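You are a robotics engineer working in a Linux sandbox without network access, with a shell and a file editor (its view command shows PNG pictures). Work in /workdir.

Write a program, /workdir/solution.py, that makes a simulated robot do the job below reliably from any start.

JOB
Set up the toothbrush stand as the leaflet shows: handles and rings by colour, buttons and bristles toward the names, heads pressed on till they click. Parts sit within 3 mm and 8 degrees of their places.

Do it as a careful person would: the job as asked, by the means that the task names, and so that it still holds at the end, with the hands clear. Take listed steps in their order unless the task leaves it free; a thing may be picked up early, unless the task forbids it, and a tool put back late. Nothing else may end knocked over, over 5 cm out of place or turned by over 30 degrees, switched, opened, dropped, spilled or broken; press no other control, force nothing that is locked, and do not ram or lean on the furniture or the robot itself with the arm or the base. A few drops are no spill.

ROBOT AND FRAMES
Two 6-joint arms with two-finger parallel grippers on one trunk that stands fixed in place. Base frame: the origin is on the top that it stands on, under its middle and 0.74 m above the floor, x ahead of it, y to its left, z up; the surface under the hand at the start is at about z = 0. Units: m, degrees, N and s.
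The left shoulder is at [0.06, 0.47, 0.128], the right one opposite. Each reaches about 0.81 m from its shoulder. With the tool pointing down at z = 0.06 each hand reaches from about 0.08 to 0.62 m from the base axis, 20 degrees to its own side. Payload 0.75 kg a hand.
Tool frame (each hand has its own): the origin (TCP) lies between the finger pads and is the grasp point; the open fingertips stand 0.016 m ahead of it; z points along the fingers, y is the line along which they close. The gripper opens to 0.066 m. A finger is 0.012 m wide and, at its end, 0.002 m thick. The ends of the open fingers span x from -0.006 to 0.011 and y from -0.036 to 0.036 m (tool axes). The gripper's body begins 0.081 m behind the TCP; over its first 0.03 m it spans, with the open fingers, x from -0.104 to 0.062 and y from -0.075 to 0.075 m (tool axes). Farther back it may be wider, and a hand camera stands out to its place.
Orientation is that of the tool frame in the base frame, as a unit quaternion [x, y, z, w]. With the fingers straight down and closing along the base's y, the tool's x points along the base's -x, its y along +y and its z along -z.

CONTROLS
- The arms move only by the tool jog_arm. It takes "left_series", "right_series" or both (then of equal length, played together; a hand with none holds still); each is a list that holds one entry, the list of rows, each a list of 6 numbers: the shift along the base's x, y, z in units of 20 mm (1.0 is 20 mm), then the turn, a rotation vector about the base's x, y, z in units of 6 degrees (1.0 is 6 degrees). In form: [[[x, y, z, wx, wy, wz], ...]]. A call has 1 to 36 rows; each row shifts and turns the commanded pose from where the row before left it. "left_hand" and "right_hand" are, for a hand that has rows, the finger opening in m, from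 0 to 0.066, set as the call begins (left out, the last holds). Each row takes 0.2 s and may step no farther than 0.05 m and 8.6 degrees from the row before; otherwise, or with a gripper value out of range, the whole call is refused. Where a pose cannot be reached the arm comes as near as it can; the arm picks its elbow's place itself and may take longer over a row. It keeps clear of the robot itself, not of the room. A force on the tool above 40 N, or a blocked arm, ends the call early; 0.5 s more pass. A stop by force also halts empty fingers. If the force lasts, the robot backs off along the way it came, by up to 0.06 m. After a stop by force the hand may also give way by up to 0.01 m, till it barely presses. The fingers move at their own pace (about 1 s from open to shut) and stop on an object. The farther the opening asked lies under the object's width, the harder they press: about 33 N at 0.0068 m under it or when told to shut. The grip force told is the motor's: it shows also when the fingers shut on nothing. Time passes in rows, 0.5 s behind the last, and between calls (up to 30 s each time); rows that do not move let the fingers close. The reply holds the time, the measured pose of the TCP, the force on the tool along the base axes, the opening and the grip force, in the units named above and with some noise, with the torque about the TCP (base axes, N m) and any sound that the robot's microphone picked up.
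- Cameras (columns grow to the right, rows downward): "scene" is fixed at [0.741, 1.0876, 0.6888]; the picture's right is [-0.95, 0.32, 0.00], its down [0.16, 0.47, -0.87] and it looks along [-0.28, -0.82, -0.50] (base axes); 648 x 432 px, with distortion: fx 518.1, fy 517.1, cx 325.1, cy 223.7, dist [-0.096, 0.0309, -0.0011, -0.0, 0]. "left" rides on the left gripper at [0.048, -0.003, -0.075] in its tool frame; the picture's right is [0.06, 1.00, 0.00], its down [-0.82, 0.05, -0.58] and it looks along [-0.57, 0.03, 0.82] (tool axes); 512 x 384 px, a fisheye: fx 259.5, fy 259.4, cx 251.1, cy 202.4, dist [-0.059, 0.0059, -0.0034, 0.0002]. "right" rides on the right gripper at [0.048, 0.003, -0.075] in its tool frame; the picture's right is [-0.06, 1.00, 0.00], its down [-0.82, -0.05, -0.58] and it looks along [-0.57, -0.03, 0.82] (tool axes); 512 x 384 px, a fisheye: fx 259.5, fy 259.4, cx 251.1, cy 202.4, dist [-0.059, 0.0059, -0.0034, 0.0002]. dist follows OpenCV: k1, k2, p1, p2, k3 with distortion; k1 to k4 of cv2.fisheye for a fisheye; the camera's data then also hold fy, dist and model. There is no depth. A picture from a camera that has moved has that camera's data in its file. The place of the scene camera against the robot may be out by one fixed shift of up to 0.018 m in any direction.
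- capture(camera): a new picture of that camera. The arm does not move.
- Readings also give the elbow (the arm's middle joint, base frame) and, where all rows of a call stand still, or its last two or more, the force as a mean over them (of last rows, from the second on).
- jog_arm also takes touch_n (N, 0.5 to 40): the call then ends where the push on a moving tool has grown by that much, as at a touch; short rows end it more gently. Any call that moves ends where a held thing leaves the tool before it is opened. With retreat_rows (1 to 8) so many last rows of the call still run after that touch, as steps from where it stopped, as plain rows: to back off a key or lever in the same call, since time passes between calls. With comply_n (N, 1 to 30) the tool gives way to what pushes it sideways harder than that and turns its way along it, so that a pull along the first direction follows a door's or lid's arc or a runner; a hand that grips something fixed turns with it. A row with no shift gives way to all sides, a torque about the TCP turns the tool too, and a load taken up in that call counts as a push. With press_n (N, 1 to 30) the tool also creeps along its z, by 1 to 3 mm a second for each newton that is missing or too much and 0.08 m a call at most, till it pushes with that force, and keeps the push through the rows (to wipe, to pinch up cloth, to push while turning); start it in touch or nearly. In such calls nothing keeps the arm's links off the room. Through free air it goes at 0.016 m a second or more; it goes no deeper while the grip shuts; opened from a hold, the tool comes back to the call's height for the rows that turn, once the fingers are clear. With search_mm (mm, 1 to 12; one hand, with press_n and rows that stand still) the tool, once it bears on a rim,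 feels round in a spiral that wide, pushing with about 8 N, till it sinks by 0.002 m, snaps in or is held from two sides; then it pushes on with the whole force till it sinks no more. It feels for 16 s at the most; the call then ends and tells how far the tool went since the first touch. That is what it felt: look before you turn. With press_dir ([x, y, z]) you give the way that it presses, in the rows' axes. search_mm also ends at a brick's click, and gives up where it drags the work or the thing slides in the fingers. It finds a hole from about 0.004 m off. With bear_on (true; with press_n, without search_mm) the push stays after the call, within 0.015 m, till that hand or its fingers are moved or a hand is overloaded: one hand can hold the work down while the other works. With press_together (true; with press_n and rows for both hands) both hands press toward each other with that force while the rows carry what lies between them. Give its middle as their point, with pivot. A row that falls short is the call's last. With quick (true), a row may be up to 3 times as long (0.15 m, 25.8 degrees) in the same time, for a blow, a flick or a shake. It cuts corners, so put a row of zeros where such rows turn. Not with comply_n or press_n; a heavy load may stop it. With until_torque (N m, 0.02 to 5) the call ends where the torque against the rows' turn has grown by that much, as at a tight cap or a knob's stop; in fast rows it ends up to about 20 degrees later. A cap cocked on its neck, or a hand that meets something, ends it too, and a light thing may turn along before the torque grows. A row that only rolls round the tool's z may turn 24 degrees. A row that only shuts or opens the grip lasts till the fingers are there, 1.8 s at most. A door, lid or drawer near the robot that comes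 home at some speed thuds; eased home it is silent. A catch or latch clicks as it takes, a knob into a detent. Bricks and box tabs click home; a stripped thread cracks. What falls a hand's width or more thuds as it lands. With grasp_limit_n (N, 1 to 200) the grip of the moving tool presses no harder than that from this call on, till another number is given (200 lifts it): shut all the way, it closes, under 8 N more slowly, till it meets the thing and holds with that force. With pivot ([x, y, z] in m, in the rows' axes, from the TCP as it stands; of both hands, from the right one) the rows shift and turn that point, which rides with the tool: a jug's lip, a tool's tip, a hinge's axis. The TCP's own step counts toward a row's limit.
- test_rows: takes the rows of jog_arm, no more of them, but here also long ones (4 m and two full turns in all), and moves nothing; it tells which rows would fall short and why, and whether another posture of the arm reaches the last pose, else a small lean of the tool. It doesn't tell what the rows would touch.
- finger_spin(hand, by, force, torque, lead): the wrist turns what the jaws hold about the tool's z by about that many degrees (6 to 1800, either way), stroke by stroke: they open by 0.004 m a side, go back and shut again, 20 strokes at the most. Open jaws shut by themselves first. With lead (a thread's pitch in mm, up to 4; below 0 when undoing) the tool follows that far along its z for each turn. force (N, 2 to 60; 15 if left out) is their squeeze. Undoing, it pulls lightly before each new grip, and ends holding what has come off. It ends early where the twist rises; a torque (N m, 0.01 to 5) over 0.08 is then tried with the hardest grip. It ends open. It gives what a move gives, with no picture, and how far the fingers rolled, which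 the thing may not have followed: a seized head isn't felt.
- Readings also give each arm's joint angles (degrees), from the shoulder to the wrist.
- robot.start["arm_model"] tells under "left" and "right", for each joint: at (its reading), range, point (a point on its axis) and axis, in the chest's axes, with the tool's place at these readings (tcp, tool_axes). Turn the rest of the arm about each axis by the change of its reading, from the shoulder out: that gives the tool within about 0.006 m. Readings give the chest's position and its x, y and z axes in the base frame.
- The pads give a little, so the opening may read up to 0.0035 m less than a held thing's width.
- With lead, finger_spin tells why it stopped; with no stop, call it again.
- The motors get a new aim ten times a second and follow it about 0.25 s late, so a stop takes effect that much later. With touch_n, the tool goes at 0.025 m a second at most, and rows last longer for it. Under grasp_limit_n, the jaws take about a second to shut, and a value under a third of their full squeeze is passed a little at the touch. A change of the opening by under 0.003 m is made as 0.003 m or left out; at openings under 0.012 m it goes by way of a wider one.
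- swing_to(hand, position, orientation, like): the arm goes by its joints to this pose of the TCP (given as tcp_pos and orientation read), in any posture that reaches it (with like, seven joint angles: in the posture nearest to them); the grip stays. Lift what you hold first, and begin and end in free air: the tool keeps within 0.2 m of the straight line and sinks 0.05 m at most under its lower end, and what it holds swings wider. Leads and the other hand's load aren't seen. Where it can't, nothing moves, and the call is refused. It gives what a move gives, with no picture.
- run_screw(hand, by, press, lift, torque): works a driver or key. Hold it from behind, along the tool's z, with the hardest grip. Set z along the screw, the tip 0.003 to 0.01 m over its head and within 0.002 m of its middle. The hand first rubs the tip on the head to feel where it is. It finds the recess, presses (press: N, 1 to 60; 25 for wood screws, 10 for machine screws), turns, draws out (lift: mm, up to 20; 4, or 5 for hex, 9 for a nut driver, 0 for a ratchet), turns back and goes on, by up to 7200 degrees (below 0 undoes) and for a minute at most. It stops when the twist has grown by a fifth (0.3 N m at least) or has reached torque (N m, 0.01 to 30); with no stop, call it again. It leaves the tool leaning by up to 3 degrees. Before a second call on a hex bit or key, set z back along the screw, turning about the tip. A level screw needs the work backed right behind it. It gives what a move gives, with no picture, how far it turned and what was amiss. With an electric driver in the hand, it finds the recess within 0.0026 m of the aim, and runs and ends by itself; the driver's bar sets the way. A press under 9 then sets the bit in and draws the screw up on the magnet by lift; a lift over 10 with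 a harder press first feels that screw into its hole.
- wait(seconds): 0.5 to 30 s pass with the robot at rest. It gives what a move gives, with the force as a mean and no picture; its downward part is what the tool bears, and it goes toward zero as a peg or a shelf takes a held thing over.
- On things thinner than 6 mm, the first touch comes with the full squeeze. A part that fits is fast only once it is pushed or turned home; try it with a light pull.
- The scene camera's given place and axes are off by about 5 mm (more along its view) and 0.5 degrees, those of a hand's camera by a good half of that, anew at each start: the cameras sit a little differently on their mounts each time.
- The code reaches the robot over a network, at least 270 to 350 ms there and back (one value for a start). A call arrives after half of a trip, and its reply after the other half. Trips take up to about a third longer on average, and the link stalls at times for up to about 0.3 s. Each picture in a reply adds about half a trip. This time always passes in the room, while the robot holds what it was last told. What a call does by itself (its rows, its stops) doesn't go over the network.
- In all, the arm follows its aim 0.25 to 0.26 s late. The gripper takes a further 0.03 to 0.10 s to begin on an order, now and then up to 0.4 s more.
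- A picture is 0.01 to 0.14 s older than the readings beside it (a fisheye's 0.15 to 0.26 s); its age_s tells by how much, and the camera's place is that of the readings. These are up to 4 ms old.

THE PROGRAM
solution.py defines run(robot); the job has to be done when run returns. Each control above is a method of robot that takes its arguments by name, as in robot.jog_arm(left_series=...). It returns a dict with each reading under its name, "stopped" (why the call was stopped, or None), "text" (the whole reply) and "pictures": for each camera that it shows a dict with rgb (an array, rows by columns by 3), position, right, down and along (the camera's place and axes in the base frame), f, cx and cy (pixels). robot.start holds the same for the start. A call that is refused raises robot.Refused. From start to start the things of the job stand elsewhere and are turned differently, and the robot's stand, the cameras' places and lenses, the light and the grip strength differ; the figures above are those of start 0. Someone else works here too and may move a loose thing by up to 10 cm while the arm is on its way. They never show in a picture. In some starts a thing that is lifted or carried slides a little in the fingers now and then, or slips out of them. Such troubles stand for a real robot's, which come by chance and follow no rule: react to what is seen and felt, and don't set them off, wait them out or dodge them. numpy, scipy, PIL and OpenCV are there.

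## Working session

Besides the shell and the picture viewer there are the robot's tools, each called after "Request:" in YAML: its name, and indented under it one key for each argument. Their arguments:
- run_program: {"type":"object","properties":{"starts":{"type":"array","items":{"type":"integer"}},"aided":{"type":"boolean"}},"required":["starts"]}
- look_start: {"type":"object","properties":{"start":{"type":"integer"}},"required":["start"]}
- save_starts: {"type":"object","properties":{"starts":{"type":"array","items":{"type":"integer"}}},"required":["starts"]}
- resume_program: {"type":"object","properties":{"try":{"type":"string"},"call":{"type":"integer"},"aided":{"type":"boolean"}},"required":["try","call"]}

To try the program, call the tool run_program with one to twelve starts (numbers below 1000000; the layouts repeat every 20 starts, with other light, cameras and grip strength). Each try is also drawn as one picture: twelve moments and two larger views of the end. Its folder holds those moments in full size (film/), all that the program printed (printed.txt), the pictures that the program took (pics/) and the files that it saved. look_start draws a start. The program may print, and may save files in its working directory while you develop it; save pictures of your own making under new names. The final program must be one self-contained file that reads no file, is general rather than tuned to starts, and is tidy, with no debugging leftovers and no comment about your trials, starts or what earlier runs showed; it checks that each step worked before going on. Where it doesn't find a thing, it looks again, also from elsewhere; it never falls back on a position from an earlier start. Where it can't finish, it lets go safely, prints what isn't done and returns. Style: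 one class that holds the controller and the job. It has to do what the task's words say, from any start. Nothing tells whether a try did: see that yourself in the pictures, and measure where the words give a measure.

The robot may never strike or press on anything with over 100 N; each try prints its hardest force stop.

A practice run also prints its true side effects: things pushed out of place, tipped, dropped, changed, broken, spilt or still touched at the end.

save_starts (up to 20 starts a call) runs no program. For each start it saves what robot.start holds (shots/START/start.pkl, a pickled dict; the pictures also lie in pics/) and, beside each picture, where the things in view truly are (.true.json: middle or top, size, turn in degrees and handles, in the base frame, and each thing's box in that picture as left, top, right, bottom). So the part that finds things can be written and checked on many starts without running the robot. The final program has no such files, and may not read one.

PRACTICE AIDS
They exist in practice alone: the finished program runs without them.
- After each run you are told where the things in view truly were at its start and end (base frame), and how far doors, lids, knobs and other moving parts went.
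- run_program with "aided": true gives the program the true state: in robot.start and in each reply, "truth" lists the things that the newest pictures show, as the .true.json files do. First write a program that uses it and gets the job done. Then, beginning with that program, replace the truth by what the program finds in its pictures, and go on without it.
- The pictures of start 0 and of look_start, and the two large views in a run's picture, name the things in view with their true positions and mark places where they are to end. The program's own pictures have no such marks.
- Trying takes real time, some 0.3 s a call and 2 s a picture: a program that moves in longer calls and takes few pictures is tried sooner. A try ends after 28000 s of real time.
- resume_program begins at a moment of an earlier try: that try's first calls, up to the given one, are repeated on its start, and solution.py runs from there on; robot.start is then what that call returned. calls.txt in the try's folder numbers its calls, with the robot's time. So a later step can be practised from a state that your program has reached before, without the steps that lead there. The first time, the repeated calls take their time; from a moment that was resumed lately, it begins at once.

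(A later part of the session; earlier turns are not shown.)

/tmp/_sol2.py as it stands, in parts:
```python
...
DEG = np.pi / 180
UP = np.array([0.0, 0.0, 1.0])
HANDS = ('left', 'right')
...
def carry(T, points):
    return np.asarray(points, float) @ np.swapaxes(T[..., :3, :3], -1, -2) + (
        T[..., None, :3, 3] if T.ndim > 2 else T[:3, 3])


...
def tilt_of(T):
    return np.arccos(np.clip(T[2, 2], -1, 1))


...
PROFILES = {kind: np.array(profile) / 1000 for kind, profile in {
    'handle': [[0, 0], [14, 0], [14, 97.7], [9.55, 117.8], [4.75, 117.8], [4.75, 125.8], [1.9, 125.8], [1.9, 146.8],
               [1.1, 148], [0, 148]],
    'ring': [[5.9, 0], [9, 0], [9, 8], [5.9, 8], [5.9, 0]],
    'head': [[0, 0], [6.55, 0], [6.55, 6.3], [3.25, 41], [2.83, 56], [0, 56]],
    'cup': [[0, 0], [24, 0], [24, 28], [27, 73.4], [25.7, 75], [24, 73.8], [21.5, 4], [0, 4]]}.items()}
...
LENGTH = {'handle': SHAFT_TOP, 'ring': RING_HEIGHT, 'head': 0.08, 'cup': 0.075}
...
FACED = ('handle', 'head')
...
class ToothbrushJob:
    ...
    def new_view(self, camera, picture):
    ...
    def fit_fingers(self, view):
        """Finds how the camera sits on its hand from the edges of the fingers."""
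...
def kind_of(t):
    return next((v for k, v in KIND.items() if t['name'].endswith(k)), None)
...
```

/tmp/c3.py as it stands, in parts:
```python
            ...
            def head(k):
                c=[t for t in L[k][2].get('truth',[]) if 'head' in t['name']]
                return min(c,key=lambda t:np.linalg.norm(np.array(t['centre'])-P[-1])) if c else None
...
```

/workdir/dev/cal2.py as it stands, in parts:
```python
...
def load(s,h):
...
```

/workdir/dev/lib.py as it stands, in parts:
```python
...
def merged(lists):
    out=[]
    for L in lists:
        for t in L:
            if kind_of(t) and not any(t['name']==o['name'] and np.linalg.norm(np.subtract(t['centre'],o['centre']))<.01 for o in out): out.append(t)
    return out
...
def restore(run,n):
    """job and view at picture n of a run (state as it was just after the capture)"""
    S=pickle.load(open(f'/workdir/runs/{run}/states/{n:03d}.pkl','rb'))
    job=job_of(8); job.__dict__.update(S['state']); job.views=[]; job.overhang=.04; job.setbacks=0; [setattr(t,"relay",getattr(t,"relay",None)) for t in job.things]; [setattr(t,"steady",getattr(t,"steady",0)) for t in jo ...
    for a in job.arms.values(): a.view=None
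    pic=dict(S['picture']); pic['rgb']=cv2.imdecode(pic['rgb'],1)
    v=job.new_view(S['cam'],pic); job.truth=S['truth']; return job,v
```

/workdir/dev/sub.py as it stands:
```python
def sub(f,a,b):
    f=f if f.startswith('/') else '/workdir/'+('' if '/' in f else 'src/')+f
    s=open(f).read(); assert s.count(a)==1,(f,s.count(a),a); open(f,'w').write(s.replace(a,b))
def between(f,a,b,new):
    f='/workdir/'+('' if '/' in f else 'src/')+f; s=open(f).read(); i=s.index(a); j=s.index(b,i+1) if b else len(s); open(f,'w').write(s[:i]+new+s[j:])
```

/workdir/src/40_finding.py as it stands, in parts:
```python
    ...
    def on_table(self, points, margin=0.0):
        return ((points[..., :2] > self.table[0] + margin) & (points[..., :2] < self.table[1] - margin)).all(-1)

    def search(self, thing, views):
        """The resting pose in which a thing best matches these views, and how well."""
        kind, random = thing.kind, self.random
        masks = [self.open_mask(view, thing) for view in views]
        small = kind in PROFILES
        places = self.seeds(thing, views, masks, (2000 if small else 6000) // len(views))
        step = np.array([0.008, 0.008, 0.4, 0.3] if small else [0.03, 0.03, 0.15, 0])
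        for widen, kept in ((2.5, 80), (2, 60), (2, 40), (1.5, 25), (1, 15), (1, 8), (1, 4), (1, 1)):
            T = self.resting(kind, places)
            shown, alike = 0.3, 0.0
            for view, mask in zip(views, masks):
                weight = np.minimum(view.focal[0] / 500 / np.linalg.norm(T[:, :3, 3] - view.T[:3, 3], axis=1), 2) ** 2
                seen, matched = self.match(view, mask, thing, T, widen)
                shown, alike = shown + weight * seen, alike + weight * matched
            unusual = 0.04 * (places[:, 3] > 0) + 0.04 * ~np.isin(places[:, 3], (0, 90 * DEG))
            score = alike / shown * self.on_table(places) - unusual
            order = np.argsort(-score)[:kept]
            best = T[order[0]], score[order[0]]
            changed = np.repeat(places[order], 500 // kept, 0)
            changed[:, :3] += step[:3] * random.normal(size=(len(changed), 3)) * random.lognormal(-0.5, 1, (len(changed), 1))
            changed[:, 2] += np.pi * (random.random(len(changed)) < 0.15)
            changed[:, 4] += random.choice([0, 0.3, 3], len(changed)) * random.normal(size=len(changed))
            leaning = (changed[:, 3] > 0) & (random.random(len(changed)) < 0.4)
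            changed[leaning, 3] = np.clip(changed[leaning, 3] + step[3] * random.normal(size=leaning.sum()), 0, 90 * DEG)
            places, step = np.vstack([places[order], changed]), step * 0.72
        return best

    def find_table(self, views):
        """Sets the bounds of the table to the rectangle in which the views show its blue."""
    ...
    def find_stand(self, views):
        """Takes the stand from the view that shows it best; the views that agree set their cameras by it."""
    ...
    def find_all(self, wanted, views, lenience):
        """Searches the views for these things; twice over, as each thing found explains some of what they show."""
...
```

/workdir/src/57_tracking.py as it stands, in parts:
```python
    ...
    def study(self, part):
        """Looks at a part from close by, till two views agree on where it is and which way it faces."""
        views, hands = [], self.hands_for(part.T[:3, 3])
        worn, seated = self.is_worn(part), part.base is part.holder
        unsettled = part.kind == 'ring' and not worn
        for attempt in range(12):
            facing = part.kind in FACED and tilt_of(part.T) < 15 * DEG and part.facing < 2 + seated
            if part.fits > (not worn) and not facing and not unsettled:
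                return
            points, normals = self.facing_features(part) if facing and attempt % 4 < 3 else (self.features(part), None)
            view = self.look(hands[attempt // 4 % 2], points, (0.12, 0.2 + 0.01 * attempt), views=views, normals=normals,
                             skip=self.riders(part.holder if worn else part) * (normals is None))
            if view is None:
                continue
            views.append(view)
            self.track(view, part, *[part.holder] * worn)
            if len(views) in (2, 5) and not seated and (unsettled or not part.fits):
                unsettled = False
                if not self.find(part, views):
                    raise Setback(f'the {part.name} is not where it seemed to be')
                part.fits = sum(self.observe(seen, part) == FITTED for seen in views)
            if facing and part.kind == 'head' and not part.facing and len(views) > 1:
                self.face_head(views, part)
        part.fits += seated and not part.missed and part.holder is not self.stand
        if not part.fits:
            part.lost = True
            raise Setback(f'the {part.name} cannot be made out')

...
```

```bash
cd /workdir && python3 - <<'EOF'
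exec(open('/workdir/dev/sub.py').read())
sub('40_finding.py','''            score = alike / shown * self.on_table(places) - unusual
''','''            taken = sum(np.linalg.norm(places[:, :2] - twin[:2], axis=1) < 0.02 for twin in twins)
            score = alike / shown * self.on_table(places) - unusual - taken
''')
sub('40_finding.py','''        small = kind in PROFILES
        places = self.seeds''','''        small = kind in PROFILES
        twins = [carry(head.T, LENGTH[kind] / 2 * UP) for head in self.heads if kind == 'head' and not head.lost]
        places = self.seeds''')
sub('40_finding.py','''            places, step = np.vstack([places[order], changed]), step * 0.72
''','''            changed[changed[:, 3] < 25 * DEG * (kind in FACED), 3] = 0
            places, step = np.vstack([places[order], changed]), step * 0.72
''')
sub('57_tracking.py','''if len(views) in (2, 5) and not seated and (unsettled or not part.fits):''','''if len(views) % 3 == 2 and not seated and (unsettled or part.fits < len(views) / 3):''')
EOF
cat > dev/t_survey2.py <<'EOF'
exec(open('/workdir/dev/lib.py').read())
runs=[d.split('/')[-1] for d in sorted(glob.glob('/workdir/runs/0[2-9]*')) if os.path.exists(d+'/states/030.pkl') and 'survey' in open(d+'/trace.txt').read(100)]
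part,of=int(sys.argv[1]),int(sys.argv[2])
if len(sys.argv)>4: runs=sys.argv[4:]
for run in runs[::-1][part::of]:
    S=[pickle.load(open(f'/workdir/runs/{run}/states/{n:03d}.pkl','rb')) for n in range(1,18)]
    truth=merged([s['truth'] for s in S[:9]])
    for seed in map(int,sys.argv[3].split(',')):
        t0=time.time(); job,v=restore(run,3); job.random=np.random.default_rng(seed); job.views=[]
        for c in (*job.arms.values(),job.scene): c.blues=[]
        for n,s in enumerate(S[2:9]):
            for h in HANDS: job.arms[h].q,job.arms[h].opening=s['state']['arms'][h].q,s['state']['arms'][h].opening
            pic=dict(s['picture']); pic['rgb']=cv2.imdecode(pic['rgb'],1); v=job.new_view(s['cam'],pic); job.views.append(v)
            job.fit_fingers(v) if n else job.find_table([v])
        ag=[v.name[0] for v in job.find_stand(job.views)]; job.find_table(job.views)
        job.find_all([t for t in job.things if t.lost],job.views,0); bad=[]; used=[]
        for t in job.things:
            if t.lost: bad.append(t.name+':lost'); continue
            c=carry(t.T,[0,0,LENGTH.get(t.kind,0)/2]); L=[o for o in truth if kind_of(o)==t.kind and (t.kind not in('handle','ring') or o['name'].startswith(t.hue)) and id(o) not in used]
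            if not L: continue
            o=min(L,key=lambda o:np.linalg.norm(o['centre']-c)); used.append(id(o)); e=np.linalg.norm((o['centre']-c)[:2])
            if e>(.025 if t.kind=='leaflet' else .014) or abs(tilt_of(t.T)/DEG-min(o['tilt'],180-o['tilt']))>(3 if t.kind!='ring' else 25): bad.append('%s:%.0fmm t%.0f/%d'%(t.name,e*1e3,tilt_of(t.T)/DEG,o['tilt']))
        print(run,seed,''.join(ag),job.table.ravel().round(2),*bad,'%ds'%(time.time()-t0),flush=True)
EOF
export OMP_NUM_THREADS=1; (python3 dev/t_survey2.py 0 2 1 > /tmp/o1 2>&1 & python3 dev/t_survey2.py 1 2 1 > /tmp/o2 2>&1 &) ; grep -n "SETBACK" runs/040_start200/trace.txt | cut -c1-200; sed -n 637,672p runs/040_start200/trace.txt | cut -c1-210
```

```text
379:SETBACK 500 something is not where it was
637:SETBACK 881 something is not where it was
655:SETBACK 899 the left arm was stopped: stopped in row 7 (left hand): the held thing left the tool; the commanded pose is now the measured one
702:SETBACK 978 the left arm fell short
SETBACK 881 something is not where it was
881 [2327s] recover
881 [2327s] bring head3
   find head3 True 1 score 0.89 [0.401 0.03  0.007] e[9,-4,1]y178t90/91
881 [2327s] study head3
   #257 l boar:T head3:F(1.00,1.00,0.91,143,5)e[8,-4,-1]y177t95/91
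   #258 l boar:F head3:F(0.91,0.98,0.87,170,5)e[10,-4,-1]y175t94/91
   in_place head3 False [ 256.3 -130.8   94.1  171.6] 0 e[10,-4,-1]y175t94/91
   plan head3 left relay [0.38 0.03] pitch 60 w 0.0105 worth -0.76
885 [2347s] pick head3 
   #259 l stan:F(0.27,1.00,1.00,73,1)e[7,-4,1]y-0 yhand:F head3:F(1.00,1.00,0.91,108,26)e[9,-4,-1]y175t94/91
   #260 l stan:F(0.23,1.00,1.00,75,3)e[7,-4,1]y-0 head3:F(1.00,1.00,0.88,127,8)e[9,-4,-2]y174t94/91
   #261 l head3:F(1.00,1.00,0.86,166,2)e[9,-4,-2]y174t94/91
   shut 0.0077 32.8
   #262 l stan:F(0.23,1.00,0.99,83,1)e[7,-4,1]y-0 head3*:F()e[8,-3,-2]y-98t94/90q0.28/0.70
   plan head3* left relay [0.38 0.03] pitch 60 w None worth 0.10
898 [2382s] set_down head3*  
   TEXT 899 ['stopped in row 7 (left hand): the held thing left the tool; the commanded pose is now the measured one']
SETBACK 899 the left arm was stopped: stopped in row 7 (left hand): the held thing left the tool; the commanded pose is now the measured one
899 [2389s] recover
900 [2390s] bring head3
   find head3 True 1 score 0.86 [0.304 0.04  0.007] e[8,-4,-4]y164t90/93
902 [2393s] study head3
   #264 l head3:F(0.78,1.00,0.94,102,2)e[8,-4,-4]y167t91/93
   #265 l head3:F(0.92,0.96,0.76,103,9)e[8,-4,-5]y164t94/93
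   in_place head3 False [ 286.7 -130.5   93.8   25.7] 0 e[8,-4,-5]y164t94/93
   plan head3 left relay [0.38 0.03] pitch 60 w 0.0105 worth -0.76
906 [2414s] pick head3 
   #266 l leaf:T head3:F(1.00,0.94,0.88,92,1)e[8,-4,-5]y166t93/93
   #267 l leaf:T head3:F(1.00,0.99,0.85,138,5)e[8,-4,-5]y166t94/93
   #268 l head3:F(1.00,0.98,0.91,179,3)e[8,-4,-5]y166t94/93
   shut 0.0119 32.5
   #269 l leaf:T head3*:F(0.80,0.86,0.88,179,1)e[8,-3,-5]y167t95/93q0.75/0.00
   plan head3* left relay [0.38 0.03] pitch 62 w None worth 0.10
920 [2449s] set_down head3*  
   #270 l stan:F(0.27,0.99,0.99,88,8)e[7,-4,1]y-0 yhand:F head3*:F(0.86,0.93,0.63,118,2)e[6,-8,0]y166t2/1q0.62/0.00
```

```bash
cd /workdir; cat /tmp/o1 /tmp/o2 | cut -c1-200; ps aux | grep python | head; wc -l src/*
```

```text
agent     5749  0.0  0.0   4320  2644 ?        S    00:44   0:00 grep python
   228 src/10_base.py
   251 src/20_shapes.py
    98 src/25_colours.py
    75 src/27_grips.py
   428 src/30_filter.py
   364 src/40_finding.py
   266 src/50_motion.py
    86 src/55_looking.py
   264 src/57_tracking.py
   196 src/60_planning.py
   279 src/70_handling.py
   129 src/80_job.py
  2664 total
```

```bash
cd /workdir; cat src/10_base.py src/50_motion.py
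```

```text
"""Sets up the family toothbrush stand: handles, rings, heads and cup, in the leaflet's order."""
from itertools import product
from types import SimpleNamespace as Record

import cv2
import numpy as np
from scipy import ndimage
from scipy.optimize import linear_sum_assignment
from scipy.spatial import ConvexHull
from scipy.spatial.transform import Rotation

DEG = np.pi / 180
UP = np.array([0.0, 0.0, 1.0])
HANDS = ('left', 'right')
OTHER = {'left': 'right', 'right': 'left'}
OPEN = 0.066


class Setback(Exception):
    """A step did not work out and may be tried anew."""


# ---------------------------------------------------------------- poses

def unit(v):
    return v / np.maximum(np.linalg.norm(v, axis=-1, keepdims=True), 1e-12)


def turn(w):
    """Rotation matrix of a rotation vector."""
    return cv2.Rodrigues(np.asarray(w, float))[0]


def turn_of(R):
    """Rotation vector of a rotation matrix."""
    return Rotation.from_matrix(R).as_rotvec()


def about(axis, angle):
    """Rotation matrices about a coordinate axis, for one angle or many."""
    angle = np.asarray(angle, float)
    i, j = (axis + 1) % 3, (axis + 2) % 3
    R = np.zeros(angle.shape + (3, 3))
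    R[..., axis, axis] = 1
    R[..., i, i] = R[..., j, j] = np.cos(angle)
    R[..., j, i] = np.sin(angle)
    R[..., i, j] = -R[..., j, i]
    return R


def pose(p=(0, 0, 0), R=np.eye(3)):
    """Homogeneous matrices of places and rotations."""
    p, R = np.asarray(p, float), np.asarray(R, float)
    T = np.zeros(np.broadcast_shapes(p.shape[:-1], R.shape[:-2]) + (4, 4))
    T[..., :3, :3], T[..., :3, 3], T[..., 3, 3] = R, p, 1
    return T


def inverse(T):
    R = np.swapaxes(T[..., :3, :3], -1, -2)
    return pose(-(R @ T[..., :3, 3:])[..., 0], R)


def carry(T, points):
    return np.asarray(points, float) @ np.swapaxes(T[..., :3, :3], -1, -2) + (
        T[..., None, :3, 3] if T.ndim > 2 else T[:3, 3])


def shifted(T, d):
    T = T.copy()
    T[..., :3, 3] += d
    return T


def nudged(T, d):
    """The pose shifted by d[:3] and turned about its own origin by d[3:]."""
    return pose(T[:3, 3] + d[:3], turn(d[3:]) @ T[:3, :3])


def gap(A, B):
    """The nudge that takes pose A to pose B."""
    return np.r_[B[:3, 3] - A[:3, 3], turn_of(B[:3, :3] @ A[:3, :3].T)]


def upright(p, yaw=0.0):
    return pose(p, about(2, yaw))


def yaw_of(T):
    return np.arctan2(T[1, 0] - T[0, 1], T[0, 0] + T[1, 1])


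def tilt_of(T):
    return np.arccos(np.clip(T[2, 2], -1, 1))


def wrap(a):
    return (a + np.pi) % (2 * np.pi) - np.pi


def hand_axes(heading, pitch):
    """Tool axes with the fingers down, leant by pitch toward heading; the camera looks that way."""
    return about(2, heading) @ about(1, np.pi - np.asarray(pitch))


# ---------------------------------------------------------------- the arms

SHOULDER = {'left': np.array([0.06, 0.47, 0.128]), 'right': np.array([0.06, -0.47, 0.128])}
JOINT_SIGNS = {'left': np.array([-1, 1, 1, -1, 1, -1]), 'right': np.ones(6)}
JOINT_RANGE = np.array([[-175, -104, 2, -175, -105, -175], [175, 70, 178, 175, 126, 175]]) * DEG
UPPER_ARM = np.array([0.05955, 0.0, 0.3])
FOREARM = 0.3
WRIST = 0.1998


def chain(hand, q):
    """Tool pose, elbow, wrist and the six joint axes at joint angles q (one set or many)."""
    q = np.asarray(q, float)
    waist = about(2, q[..., 0])
    elbow = SHOULDER[hand] + waist @ about(1, q[..., 1]) @ UPPER_ARM
    forearm = waist @ about(1, q[..., 1] + q[..., 2])
    wrist = elbow + FOREARM * forearm[..., 2]
    rolled = forearm @ about(2, q[..., 3])
    R = rolled @ about(1, q[..., 4]) @ about(2, q[..., 5])
    axes = np.stack([waist[..., 2], waist[..., 1], waist[..., 1],
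                     forearm[..., 2], rolled[..., 1], R[..., 2]], -2)
    return pose(wrist + WRIST * R[..., 2], R), elbow, wrist, axes


def forward(hand, q):
    return chain(hand, q)[0]


def jacobian(hand, q):
    T, elbow, wrist, axes = chain(hand, q)
    pivots = np.array([SHOULDER[hand], SHOULDER[hand], elbow, wrist, wrist, wrist])
    return np.vstack([np.cross(axes, T[:3, 3] - pivots).T, axes.T])


def backward(hand, T, bend=1):
    """Joint angles for tool poses, with the wrist bent to the given side; NaN beyond reach."""
    w = T[..., :3, 3] - WRIST * T[..., :3, 2] - SHOULDER[hand]
    upper, offset = np.linalg.norm(UPPER_ARM), np.arctan2(UPPER_ARM[0], UPPER_ARM[2])
    d = np.linalg.norm(w, axis=-1)
    d = np.where((d < upper + FOREARM) & (d > 0.02), d, np.nan)
    waist = np.arctan2(w[..., 1], w[..., 0])
    shoulder = (np.arctan2(np.hypot(w[..., 0], w[..., 1]), w[..., 2]) - offset
                - np.arccos((upper ** 2 + d * d - FOREARM ** 2) / (2 * upper * d)))
    elbow = offset + np.pi - np.arccos((upper ** 2 + FOREARM ** 2 - d * d) / (2 * upper * FOREARM))
    M = np.swapaxes(about(2, waist) @ about(1, shoulder + elbow), -1, -2) @ T[..., :3, :3]
    return np.stack([waist, shoulder, elbow,
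                     np.arctan2(bend * M[..., 1, 2], bend * M[..., 0, 2]),
                     bend * np.arccos(np.clip(M[..., 2, 2], -1, 1)),
                     np.arctan2(bend * M[..., 2, 1], -bend * M[..., 2, 0])], -1)


def joints_near(hand, T, q, firmness=1e-4):
    """Joint angles that reach pose T from the posture q; damped where the arm is singular."""
    weight = np.array([1, 1, 1, 0.15, 0.15, 0.15])
    for _ in range(5):
        J = jacobian(hand, q) * weight[:, None]
        miss = gap(forward(hand, q), T) * weight
        q = q + np.linalg.solve(J.T @ J + firmness ** 2 * np.eye(6), J.T @ miss)
    return q


def weight_torque(hand, q):
    """The torque of the arm's own weight about each joint."""
    T, elbow, wrist, axes = chain(hand, q)
    base = SHOULDER[hand]
    masses = np.array([0.79, 0.32, 0.41, 0.115, 0.9])
    centres = np.array([base + 0.65 * (elbow - base), elbow + 0.35 * (wrist - elbow),
                        elbow + 0.85 * (wrist - elbow), wrist + 0.045 * T[:3, 2],
                        wrist + T[:3, :3] @ [-0.012, 0, 0.085]])
    borne = np.triu(np.ones((6, 5)), -1) * masses
    pivots = np.array([base, base, elbow, wrist, wrist, wrist])
    moments = borne @ centres - borne.sum(1)[:, None] * pivots
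    return (axes * np.cross(moments, -9.81 * UP)).sum(1)


# ---------------------------------------------------------------- cameras

def pixels(view, X):
    """Pixels of points given in the camera's axes."""
    X = np.asarray(X, float)
    k = view.dist
    if view.fisheye:
        r = np.maximum(np.hypot(X[..., 0], X[..., 1]), 1e-12)
        t = np.minimum(np.arctan2(r, X[..., 2]), 1.5)
        s = t * t
        m = X[..., :2] * (t * (1 + s * (k[0] + s * (k[1] + s * (k[2] + s * k[3])))) / r)[..., None]
    else:
        m = np.clip(X[..., :2] / np.maximum(X[..., 2:], 1e-3), -1.5, 1.5)
        x, y = m[..., 0], m[..., 1]
        s = x * x + y * y
        m = m * (1 + s * (k[0] + s * (k[1] + s * k[4])))[..., None] + np.stack(
            [2 * k[2] * x * y + k[3] * (s + 2 * x * x), k[2] * (s + 2 * y * y) + 2 * k[3] * x * y], -1)
    return m * view.focal + view.centre


def project(view, points):
    return pixels(view, carry(inverse(view.T), points))


def rays(view, uv):
    """Directions, in base axes, in which these pixels look."""
    goal = (np.asarray(uv, float) - view.centre) / view.focal
    m = goal.copy()
    for _ in range(8):
        t = np.maximum(np.linalg.norm(m, axis=-1, keepdims=True), 1e-9)
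        X = np.concatenate([m * np.sin(t) / t, np.cos(t)] if view.fisheye else [m, np.ones_like(t)], -1)
        m += goal - (pixels(view, X) - view.centre) / view.focal
    return unit(X) @ view.T[:3, :3].T


def on_level(view, uv, z):
    """Where the rays of these pixels meet the level z."""
    d, eye = rays(view, uv), view.T[:3, 3]
    return eye + d * ((z - eye[2]) / np.minimum(d[..., 2], -1e-3))[..., None]


def sample(image, uv):
    """Bilinear samples of an image at pixels of any array shape; zero outside."""
    flat = np.asarray(uv, np.float32).reshape(-1, 2)
    grid = np.zeros((-(-max(len(flat), 1) // 512) * 512, 2), np.float32)
    grid[:len(flat)] = flat
    found = cv2.remap(image, grid.reshape(-1, 512, 2), None, cv2.INTER_LINEAR)
    return found.reshape((len(grid),) + image.shape[2:])[:len(flat)].reshape(np.shape(uv)[:-1] + image.shape[2:])

    # ------------------------------------------------------------ keeping clear

    def distances(self, hand, points, skip=(), skim=np.inf, beside=PARKED):
        """How far points are from the table, all on it and the other arm in the posture beside.

        A flat top more than skim under a point does not count.
        """
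        opening = self.arms[OTHER[hand]].opening if self.arms[OTHER[hand]].load else OPEN
        balls = [POST_BALLS, np.vstack(self.robot_balls(OTHER[hand], beside, opening)) + [0, 0, 0, 0.01]]
        height = points[..., 2]
        room = np.where(height > skim, 1, height)
        for thing in self.things:
            if thing in skip or any(one.hand == hand for one in [thing] + self.bases(thing)):
                continue
            if thing.kind in SLABS:
                size = SLABS[thing.kind]
                room = np.minimum(room, np.where(height - size[2] > skim, 1, box_distance(points, thing.T, size * [0.5, 0.5, 1])))
            elif thing.kind == 'leaflet':
                room = np.minimum(room, solid_distance(points, carry(thing.T, LEAFLET_BULK)) - 0.005)
            if thing.kind in PART_BALLS or thing.kind == 'board':
                balls.append(self.balls_of(thing))
        return np.minimum(room, ball_distance(points, np.vstack(balls)))

    def clearance(self, hand, q, opening, load=None, skip=(), grasping=False, beside=PARKED):
        """The least distance from the arm in postures q to anything else.

        load is (kind, pose in the tool's frame) of what it carries. When grasping, the fingertips
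        may skim the table and the slabs.
        """
        q = np.atleast_2d(q)
        balls = tool_balls(opening)
        if load:
            balls = np.vstack([balls, np.c_[carry(load[1], PART_BALLS[load[0]][:, :3]), PART_BALLS[load[0]][:, 3]]])
        tool, (upper, fore) = carry(forward(hand, q), balls[:, :3]), arm_balls(hand, q)
        points = np.concatenate([tool, upper, fore], 1)
        radii = np.r_[balls[:, 3], np.full(points.shape[1] - len(balls), LINK_RADIUS)]
        skim = np.where(grasping & (radii < 0.007), radii - 0.002, np.inf)
        from_base = np.linalg.norm(points[..., :2] - SHOULDER[hand][:2], axis=-1)
        ends = np.minimum(points[..., 1] - self.table[0, 1], self.table[1, 1] - points[..., 1]) + self.overhang
        unseen = np.where((from_base > 0.15) & (self.ceiling > 0), points[..., 2] - self.ceiling, 1)
        room = np.min([self.distances(hand, points, skip, skim, beside), ends, unseen], 0)
        # The robot guards against meeting itself by its own readings, and with a margin.
        read = carry(forward(hand, q - self.arms[hand].error[OFFSETS]), balls[:, :3])
        upper_arm = np.linalg.norm(tool[:, :, None] - upper[:, None], axis=-1).min(-1) - LINK_RADIUS
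        foot = SHOULDER[hand] * [1, 1, 0]
        itself = np.min([upper_arm - 0.019, base_distance(read - foot) - 0.017, base_distance(tool - foot) - 0.013], 0) - balls[:, 3]
        return np.nan_to_num(np.minimum((room - radii).min(1), 2 * itself.min(1)), nan=-1)

    def ease(self, hand, q):
        """How far postures are from the joints' ends, from singular ones and from those that could not be reached."""
        barred = np.min([np.abs(q[..., :len(one)] - one).max(-1) - 8 * DEG for one in self.arms[hand].barred + [[np.inf]]], 0)
        q = q - self.arms[hand].error[OFFSETS]
        low = np.maximum(JOINT_RANGE[0] + 6 * DEG, np.array([-180, -180, 24, -180, 14, -180]) * DEG)
        high = JOINT_RANGE[1] - np.array([6, 5, 8, 6, 7, 6]) * DEG
        out = about(1, q[..., 1])[..., 0, :] @ UPPER_ARM + FOREARM * np.sin(q[..., 1] + q[..., 2])
        return np.nan_to_num(np.min([np.minimum(q - low, high - q).min(-1), (out - 0.1) / FOREARM, barred], 0), nan=-1)

    def load_of(self, hand):
        thing = self.arms[hand].load
        return (thing.kind, thing.T) if thing else None

    def route(self, hand, goal):
        """Postures that lead from here to the posture goal through free air, or None; the way that it came is one choice."""
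        arm, random, start = self.arms[hand], self.random, self.true_joints(hand)
        least_ease = min(self.ease(hand, np.array([start, goal])).min() - DEG, 0) - 2 * DEG

        def room(q):
            return self.clearance(hand, q, arm.opening, self.load_of(hand), beside=self.arms[OTHER[hand]].q)

        def through(corners):
            return np.vstack([corners[0]] + [np.linspace(a, b, int(np.linalg.norm((b - a) * SWEEP) / 0.012) + 2)[1:]
                                             for a, b in zip(corners, corners[1:])])

        def shortfall(corners):
            """How much room a way lacks; the farther from its ends, the more it needs."""
            path = through(corners)
            gone, left = np.r_[0, np.linalg.norm(np.diff(path, axis=0) * SWEEP, axis=1).cumsum()], room(path)
            if left.min() <= min(0.006, left[0] - 0.004, left[-1] - 0.004):
                return 1
            wanted = np.minimum(np.minimum(left[0] + 0.15 * gone, left[-1] + 0.15 * (gone[-1] - gone)) - 0.003, 0.03)
            return max((wanted - left).max(), least_ease - self.ease(hand, path[1:]).min())

        def raised(q, lift, drift=0):
            T = forward(hand, q)
            back = unit((SHOULDER[hand] - T[:3, 3]) * [1, 1, 0])
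            for inward in (0, 0.4, 0.8, 1.2) if lift else ():
                above = backward(hand, shifted(T, lift * (UP + drift + inward * back)))
                if self.ease(hand, above) > -3 * DEG:
                    return [above]
            return []

        def ways_out(q):
            steps = [raised(q, random.uniform(0.03, 0.18), random.normal(0, 0.4, 3) * [1, 1, 0]) for _ in range(30)]
            return sorted(steps, key=lambda step: shortfall([q] + step) - 0.3 * min(room(step)[0], 0.04) if step else 1)[:5]

        def options():
            for a, b in LIFTS:
                yield raised(start, a) + raised(goal, b)
            for n in range(2, len(arm.trail) + 1):
                yield arm.trail[::-1][:n] + raised(goal, 0.1)
            outs, ins = ways_out(start), ways_out(goal)
            for k in range(150):
                middle = start + (goal - start) * random.uniform(0, 1, 6)
                middle[[1, 2, 4]] = random.uniform([-50, 45, 30], [15, 100, 100]) * DEG
                yield outs[k % 5] + [middle] + ins[k // 5 % 5]

        least, best = 0.012, None
        for corners in options():
            lacking = shortfall([start] + corners + [goal])
            if lacking < least:
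                least, best = lacking, [start] + corners + [goal]
            if least <= 0:
                break
        if best is None:
            return None
        arm.trail = (arm.trail + best)[-16:]
        return through(best)[1:]

    # ------------------------------------------------------------ moving

    @staticmethod
    def friction(hand, q):
        """Half the band within which each joint's command may move without moving the joint."""
        return FRICTION + FRICTION_PER_LOAD * np.abs(weight_torque(hand, q))

    def send(self, hand, aims, pace=0.04, rest=2, **options):
        """Plays commanded poses as rows, no row longer than pace."""
        arm, rows = self.arms[hand], []
        for aim in aims:
            d = gap(arm.aim, aim)
            n = int(max(np.linalg.norm(d[:3]) / pace, np.linalg.norm(d[3:]) / (8 * DEG))) + 1
            rows += [(d / n / np.array([0.02] * 3 + [6 * DEG] * 3)).tolist()] * n
            arm.aim = aim
        rows += [[0.0] * 6] * rest
        for i in range(0, len(rows), 36):
            try:
                self.take_reading(self.robot.jog_arm(**{hand + '_series': [rows[i:i + 36]]}, **options))
            except self.robot.Refused as refusal:
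                self.guess_aim(hand)
                raise Setback(f'a move was refused: {refusal}')
            stopped = self.reading['stopped']
            if stopped:
                self.guess_aim(hand)
                arm.aim = self.read_pose(hand)
                self.overhang -= 0.015 * ('arm on something' in stopped and abs(self.reading[hand + '_elbow'][1]) > 0.5)
                raise Setback(f'the {hand} arm was stopped: {stopped}')
            if 'out of reach' in self.reading['text']:
                arm.barred += [self.posture_for(hand, arm.aim)] * (len(rows) > rest)
                self.guess_aim(hand)
                raise Setback(f'the {hand} arm fell short')
            if self.has_dropped(hand):
                raise Setback(f'the {arm.load.name} slipped out')

    def guess_aim(self, hand):
        """Takes the commanded pose to be the one that holds the arm where it is, and learns its lag anew."""
        arm = self.arms[hand]
        arm.aim = forward(hand, arm.q - SAG * weight_torque(hand, arm.q))
        arm.lag, arm.doubt = np.tile([0.0, 1.0], (6, 1)), np.tile(np.diag([DEG ** 2, 0.3 ** 2]), (6, 1, 1))

    def has_dropped(self, hand):
        arm = self.arms[hand]
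        return bool(arm.load) and (arm.opening < 0.003 or 'left the tool' in str(self.reading['stopped']))

    def follow(self, hand, path, pace=0.04, touching=False, push=np.zeros(6), **options):
        """Leads the joints along true postures, making up for their sag and their friction.

        push holds further torques for the joints. Unless the tool is touching something, what the
        joints then fall short by is learnt for the next move.
        """
        arm = self.arms[hand]
        before = last = arm.q
        way, aims = np.zeros(6), []
        for true in path:
            q = true - self.joint_error(hand, true)
            moving = np.abs(q - last) > 0.02 * DEG
            way, last = np.where(moving, np.sign(q - last), way), np.where(moving, q, last)
            friction = self.friction(hand, q)
            lead = arm.lag[:, 0] + arm.lag[:, 1] * friction * way + SAG * (push - weight_torque(hand, q))
            aims.append(forward(hand, q + lead))
        self.send(hand, aims, pace, **options)
        if not touching:
            short, moved = q - arm.q, arm.q - before
            if np.abs(short).max() > 8 * DEG:
                self.guess_aim(hand)
                raise Setback(f'the {hand} arm did not arrive')
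            slipped = np.sign(moved) * ((way == 0) & (np.abs(moved) > 0.3 * DEG))
            slope = np.c_[np.abs(way + slipped), friction * (way + slipped)]
            arm.doubt += np.diag([0.012 * np.abs(moved).max() + 0.03 * DEG, 0.02]) ** 2
            spread = np.einsum('jab,jb->ja', arm.doubt, slope)
            gain = spread / ((spread * slope).sum(1) + self.scatter(hand, q) ** 2)[:, None]
            arm.lag = arm.lag + gain * (short - arm.lag[:, 1] * friction * slipped)[:, None]
            arm.doubt -= gain[:, :, None] * spread[:, None]

    def scatter(self, hand, q):
        """How far from its aim each joint comes to rest by chance."""
        return 0.08 * DEG + 0.2 * self.friction(hand, q)

    def posture_for(self, hand, T):
        """The true posture near the present one that puts the tool at T."""
        return joints_near(hand, nudged(T, -self.arms[hand].error[WANDER]), self.true_joints(hand))

    def line(self, hand, T, point=PAD, step=0.004, force=0.0, **options):
        """Moves the tool straight to T, there to push down with the given force.

        Each joint that moves adds scatter, so those that would help less than that in bringing the
        given point of the tool to its place are held still.
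        """
        here, start = self.tool(hand), self.true_joints(hand)
        d = gap(here, T)
        n = int(max(np.linalg.norm(d[:3]) / step, np.linalg.norm(d[3:]) / (2 * DEG))) + 1
        parts = np.r_[0.1, np.arange(1, n + 1)] / n if n > 1 else np.ones(1)
        path = np.array([self.posture_for(hand, nudged(here, d * part)) for part in parts])
        J = lever(T[:3, :3] @ point) @ jacobian(hand, path[-1])
        matters = J * np.array([1, 1, 0.3, 0.03, 0.03, 0.02])[:, None]
        noise = np.square(matters * self.scatter(hand, start)).sum(0)
        options_of_joints = []
        for used in JOINT_SETS:
            change = (start - path[-1]) * ~used
            change[used] = np.linalg.lstsq(matters[:, used], -matters @ change, rcond=None)[0]
            options_of_joints.append((np.square(matters @ change).sum() + noise[used].sum(), used, change))
        _, used, change = min(options_of_joints, key=lambda option: option[0])
        path = np.where(used, path + parts[:, None] * change, start)
        self.follow(hand, path, push=-force * J[2], **options)

    def miss(self, hand, T, point=PAD):
        """How far the given point of the tool is from where it is at pose T."""
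        return carry(self.tool(hand), point) - carry(T, point)

    def settle(self, hand, T, point=PAD, tolerance=0.0004, tries=4):
        """Brings the tool to T, till the given point of it is over its place within tolerance."""
        arm = self.arms[hand]
        lag, held_up = arm.lag, True
        for attempt in range(tries):
            off = np.linalg.norm(self.miss(hand, T, point) * [1, 1, 0.3])
            if off < tolerance * (1 + attempt / tries) and np.linalg.norm(gap(self.tool(hand), T)[3:]) < 1.5 * DEG:
                return
            self.line(hand, T, point)
            held_up &= self.miss(hand, T, point)[2] > 0.004
        if held_up:
            arm.lag = lag
            arm.barred += [self.posture_for(hand, T)] * (not arm.load)
            raise Setback(f'something is in the {hand} hand\'s way')

    def travel(self, hand, T):
        goal = backward(hand, T)
        if self.ease(hand, goal) < -4.5 * DEG:
            raise Setback(f'out of the {hand} arm\'s reach')
        self.go_to_posture(hand, goal)

    def go_to_posture(self, hand, goal):
        path = self.route(hand, goal)
        if path is None:
            self.arms[hand].barred += [goal[:3]] * (goal is not PARKED)
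            raise Setback(f'no free way for the {hand} arm')
        self.go_along(hand, path)

    def go_along(self, hand, path):
        load = self.arms[hand].load
        if load and load.kind == 'head':
            load.unsure = True
        keep = np.unique(np.r_[np.arange(1, len(path), 2), len(path) - 2, len(path) - 1].clip(0))
        self.follow(hand, path[keep], rest=3)

    def fingers(self, hand, opening, force=200):
        self.send(hand, [], rest=6, grasp_limit_n=force, **{hand + '_hand': float(np.clip(opening, 0, OPEN))})
```

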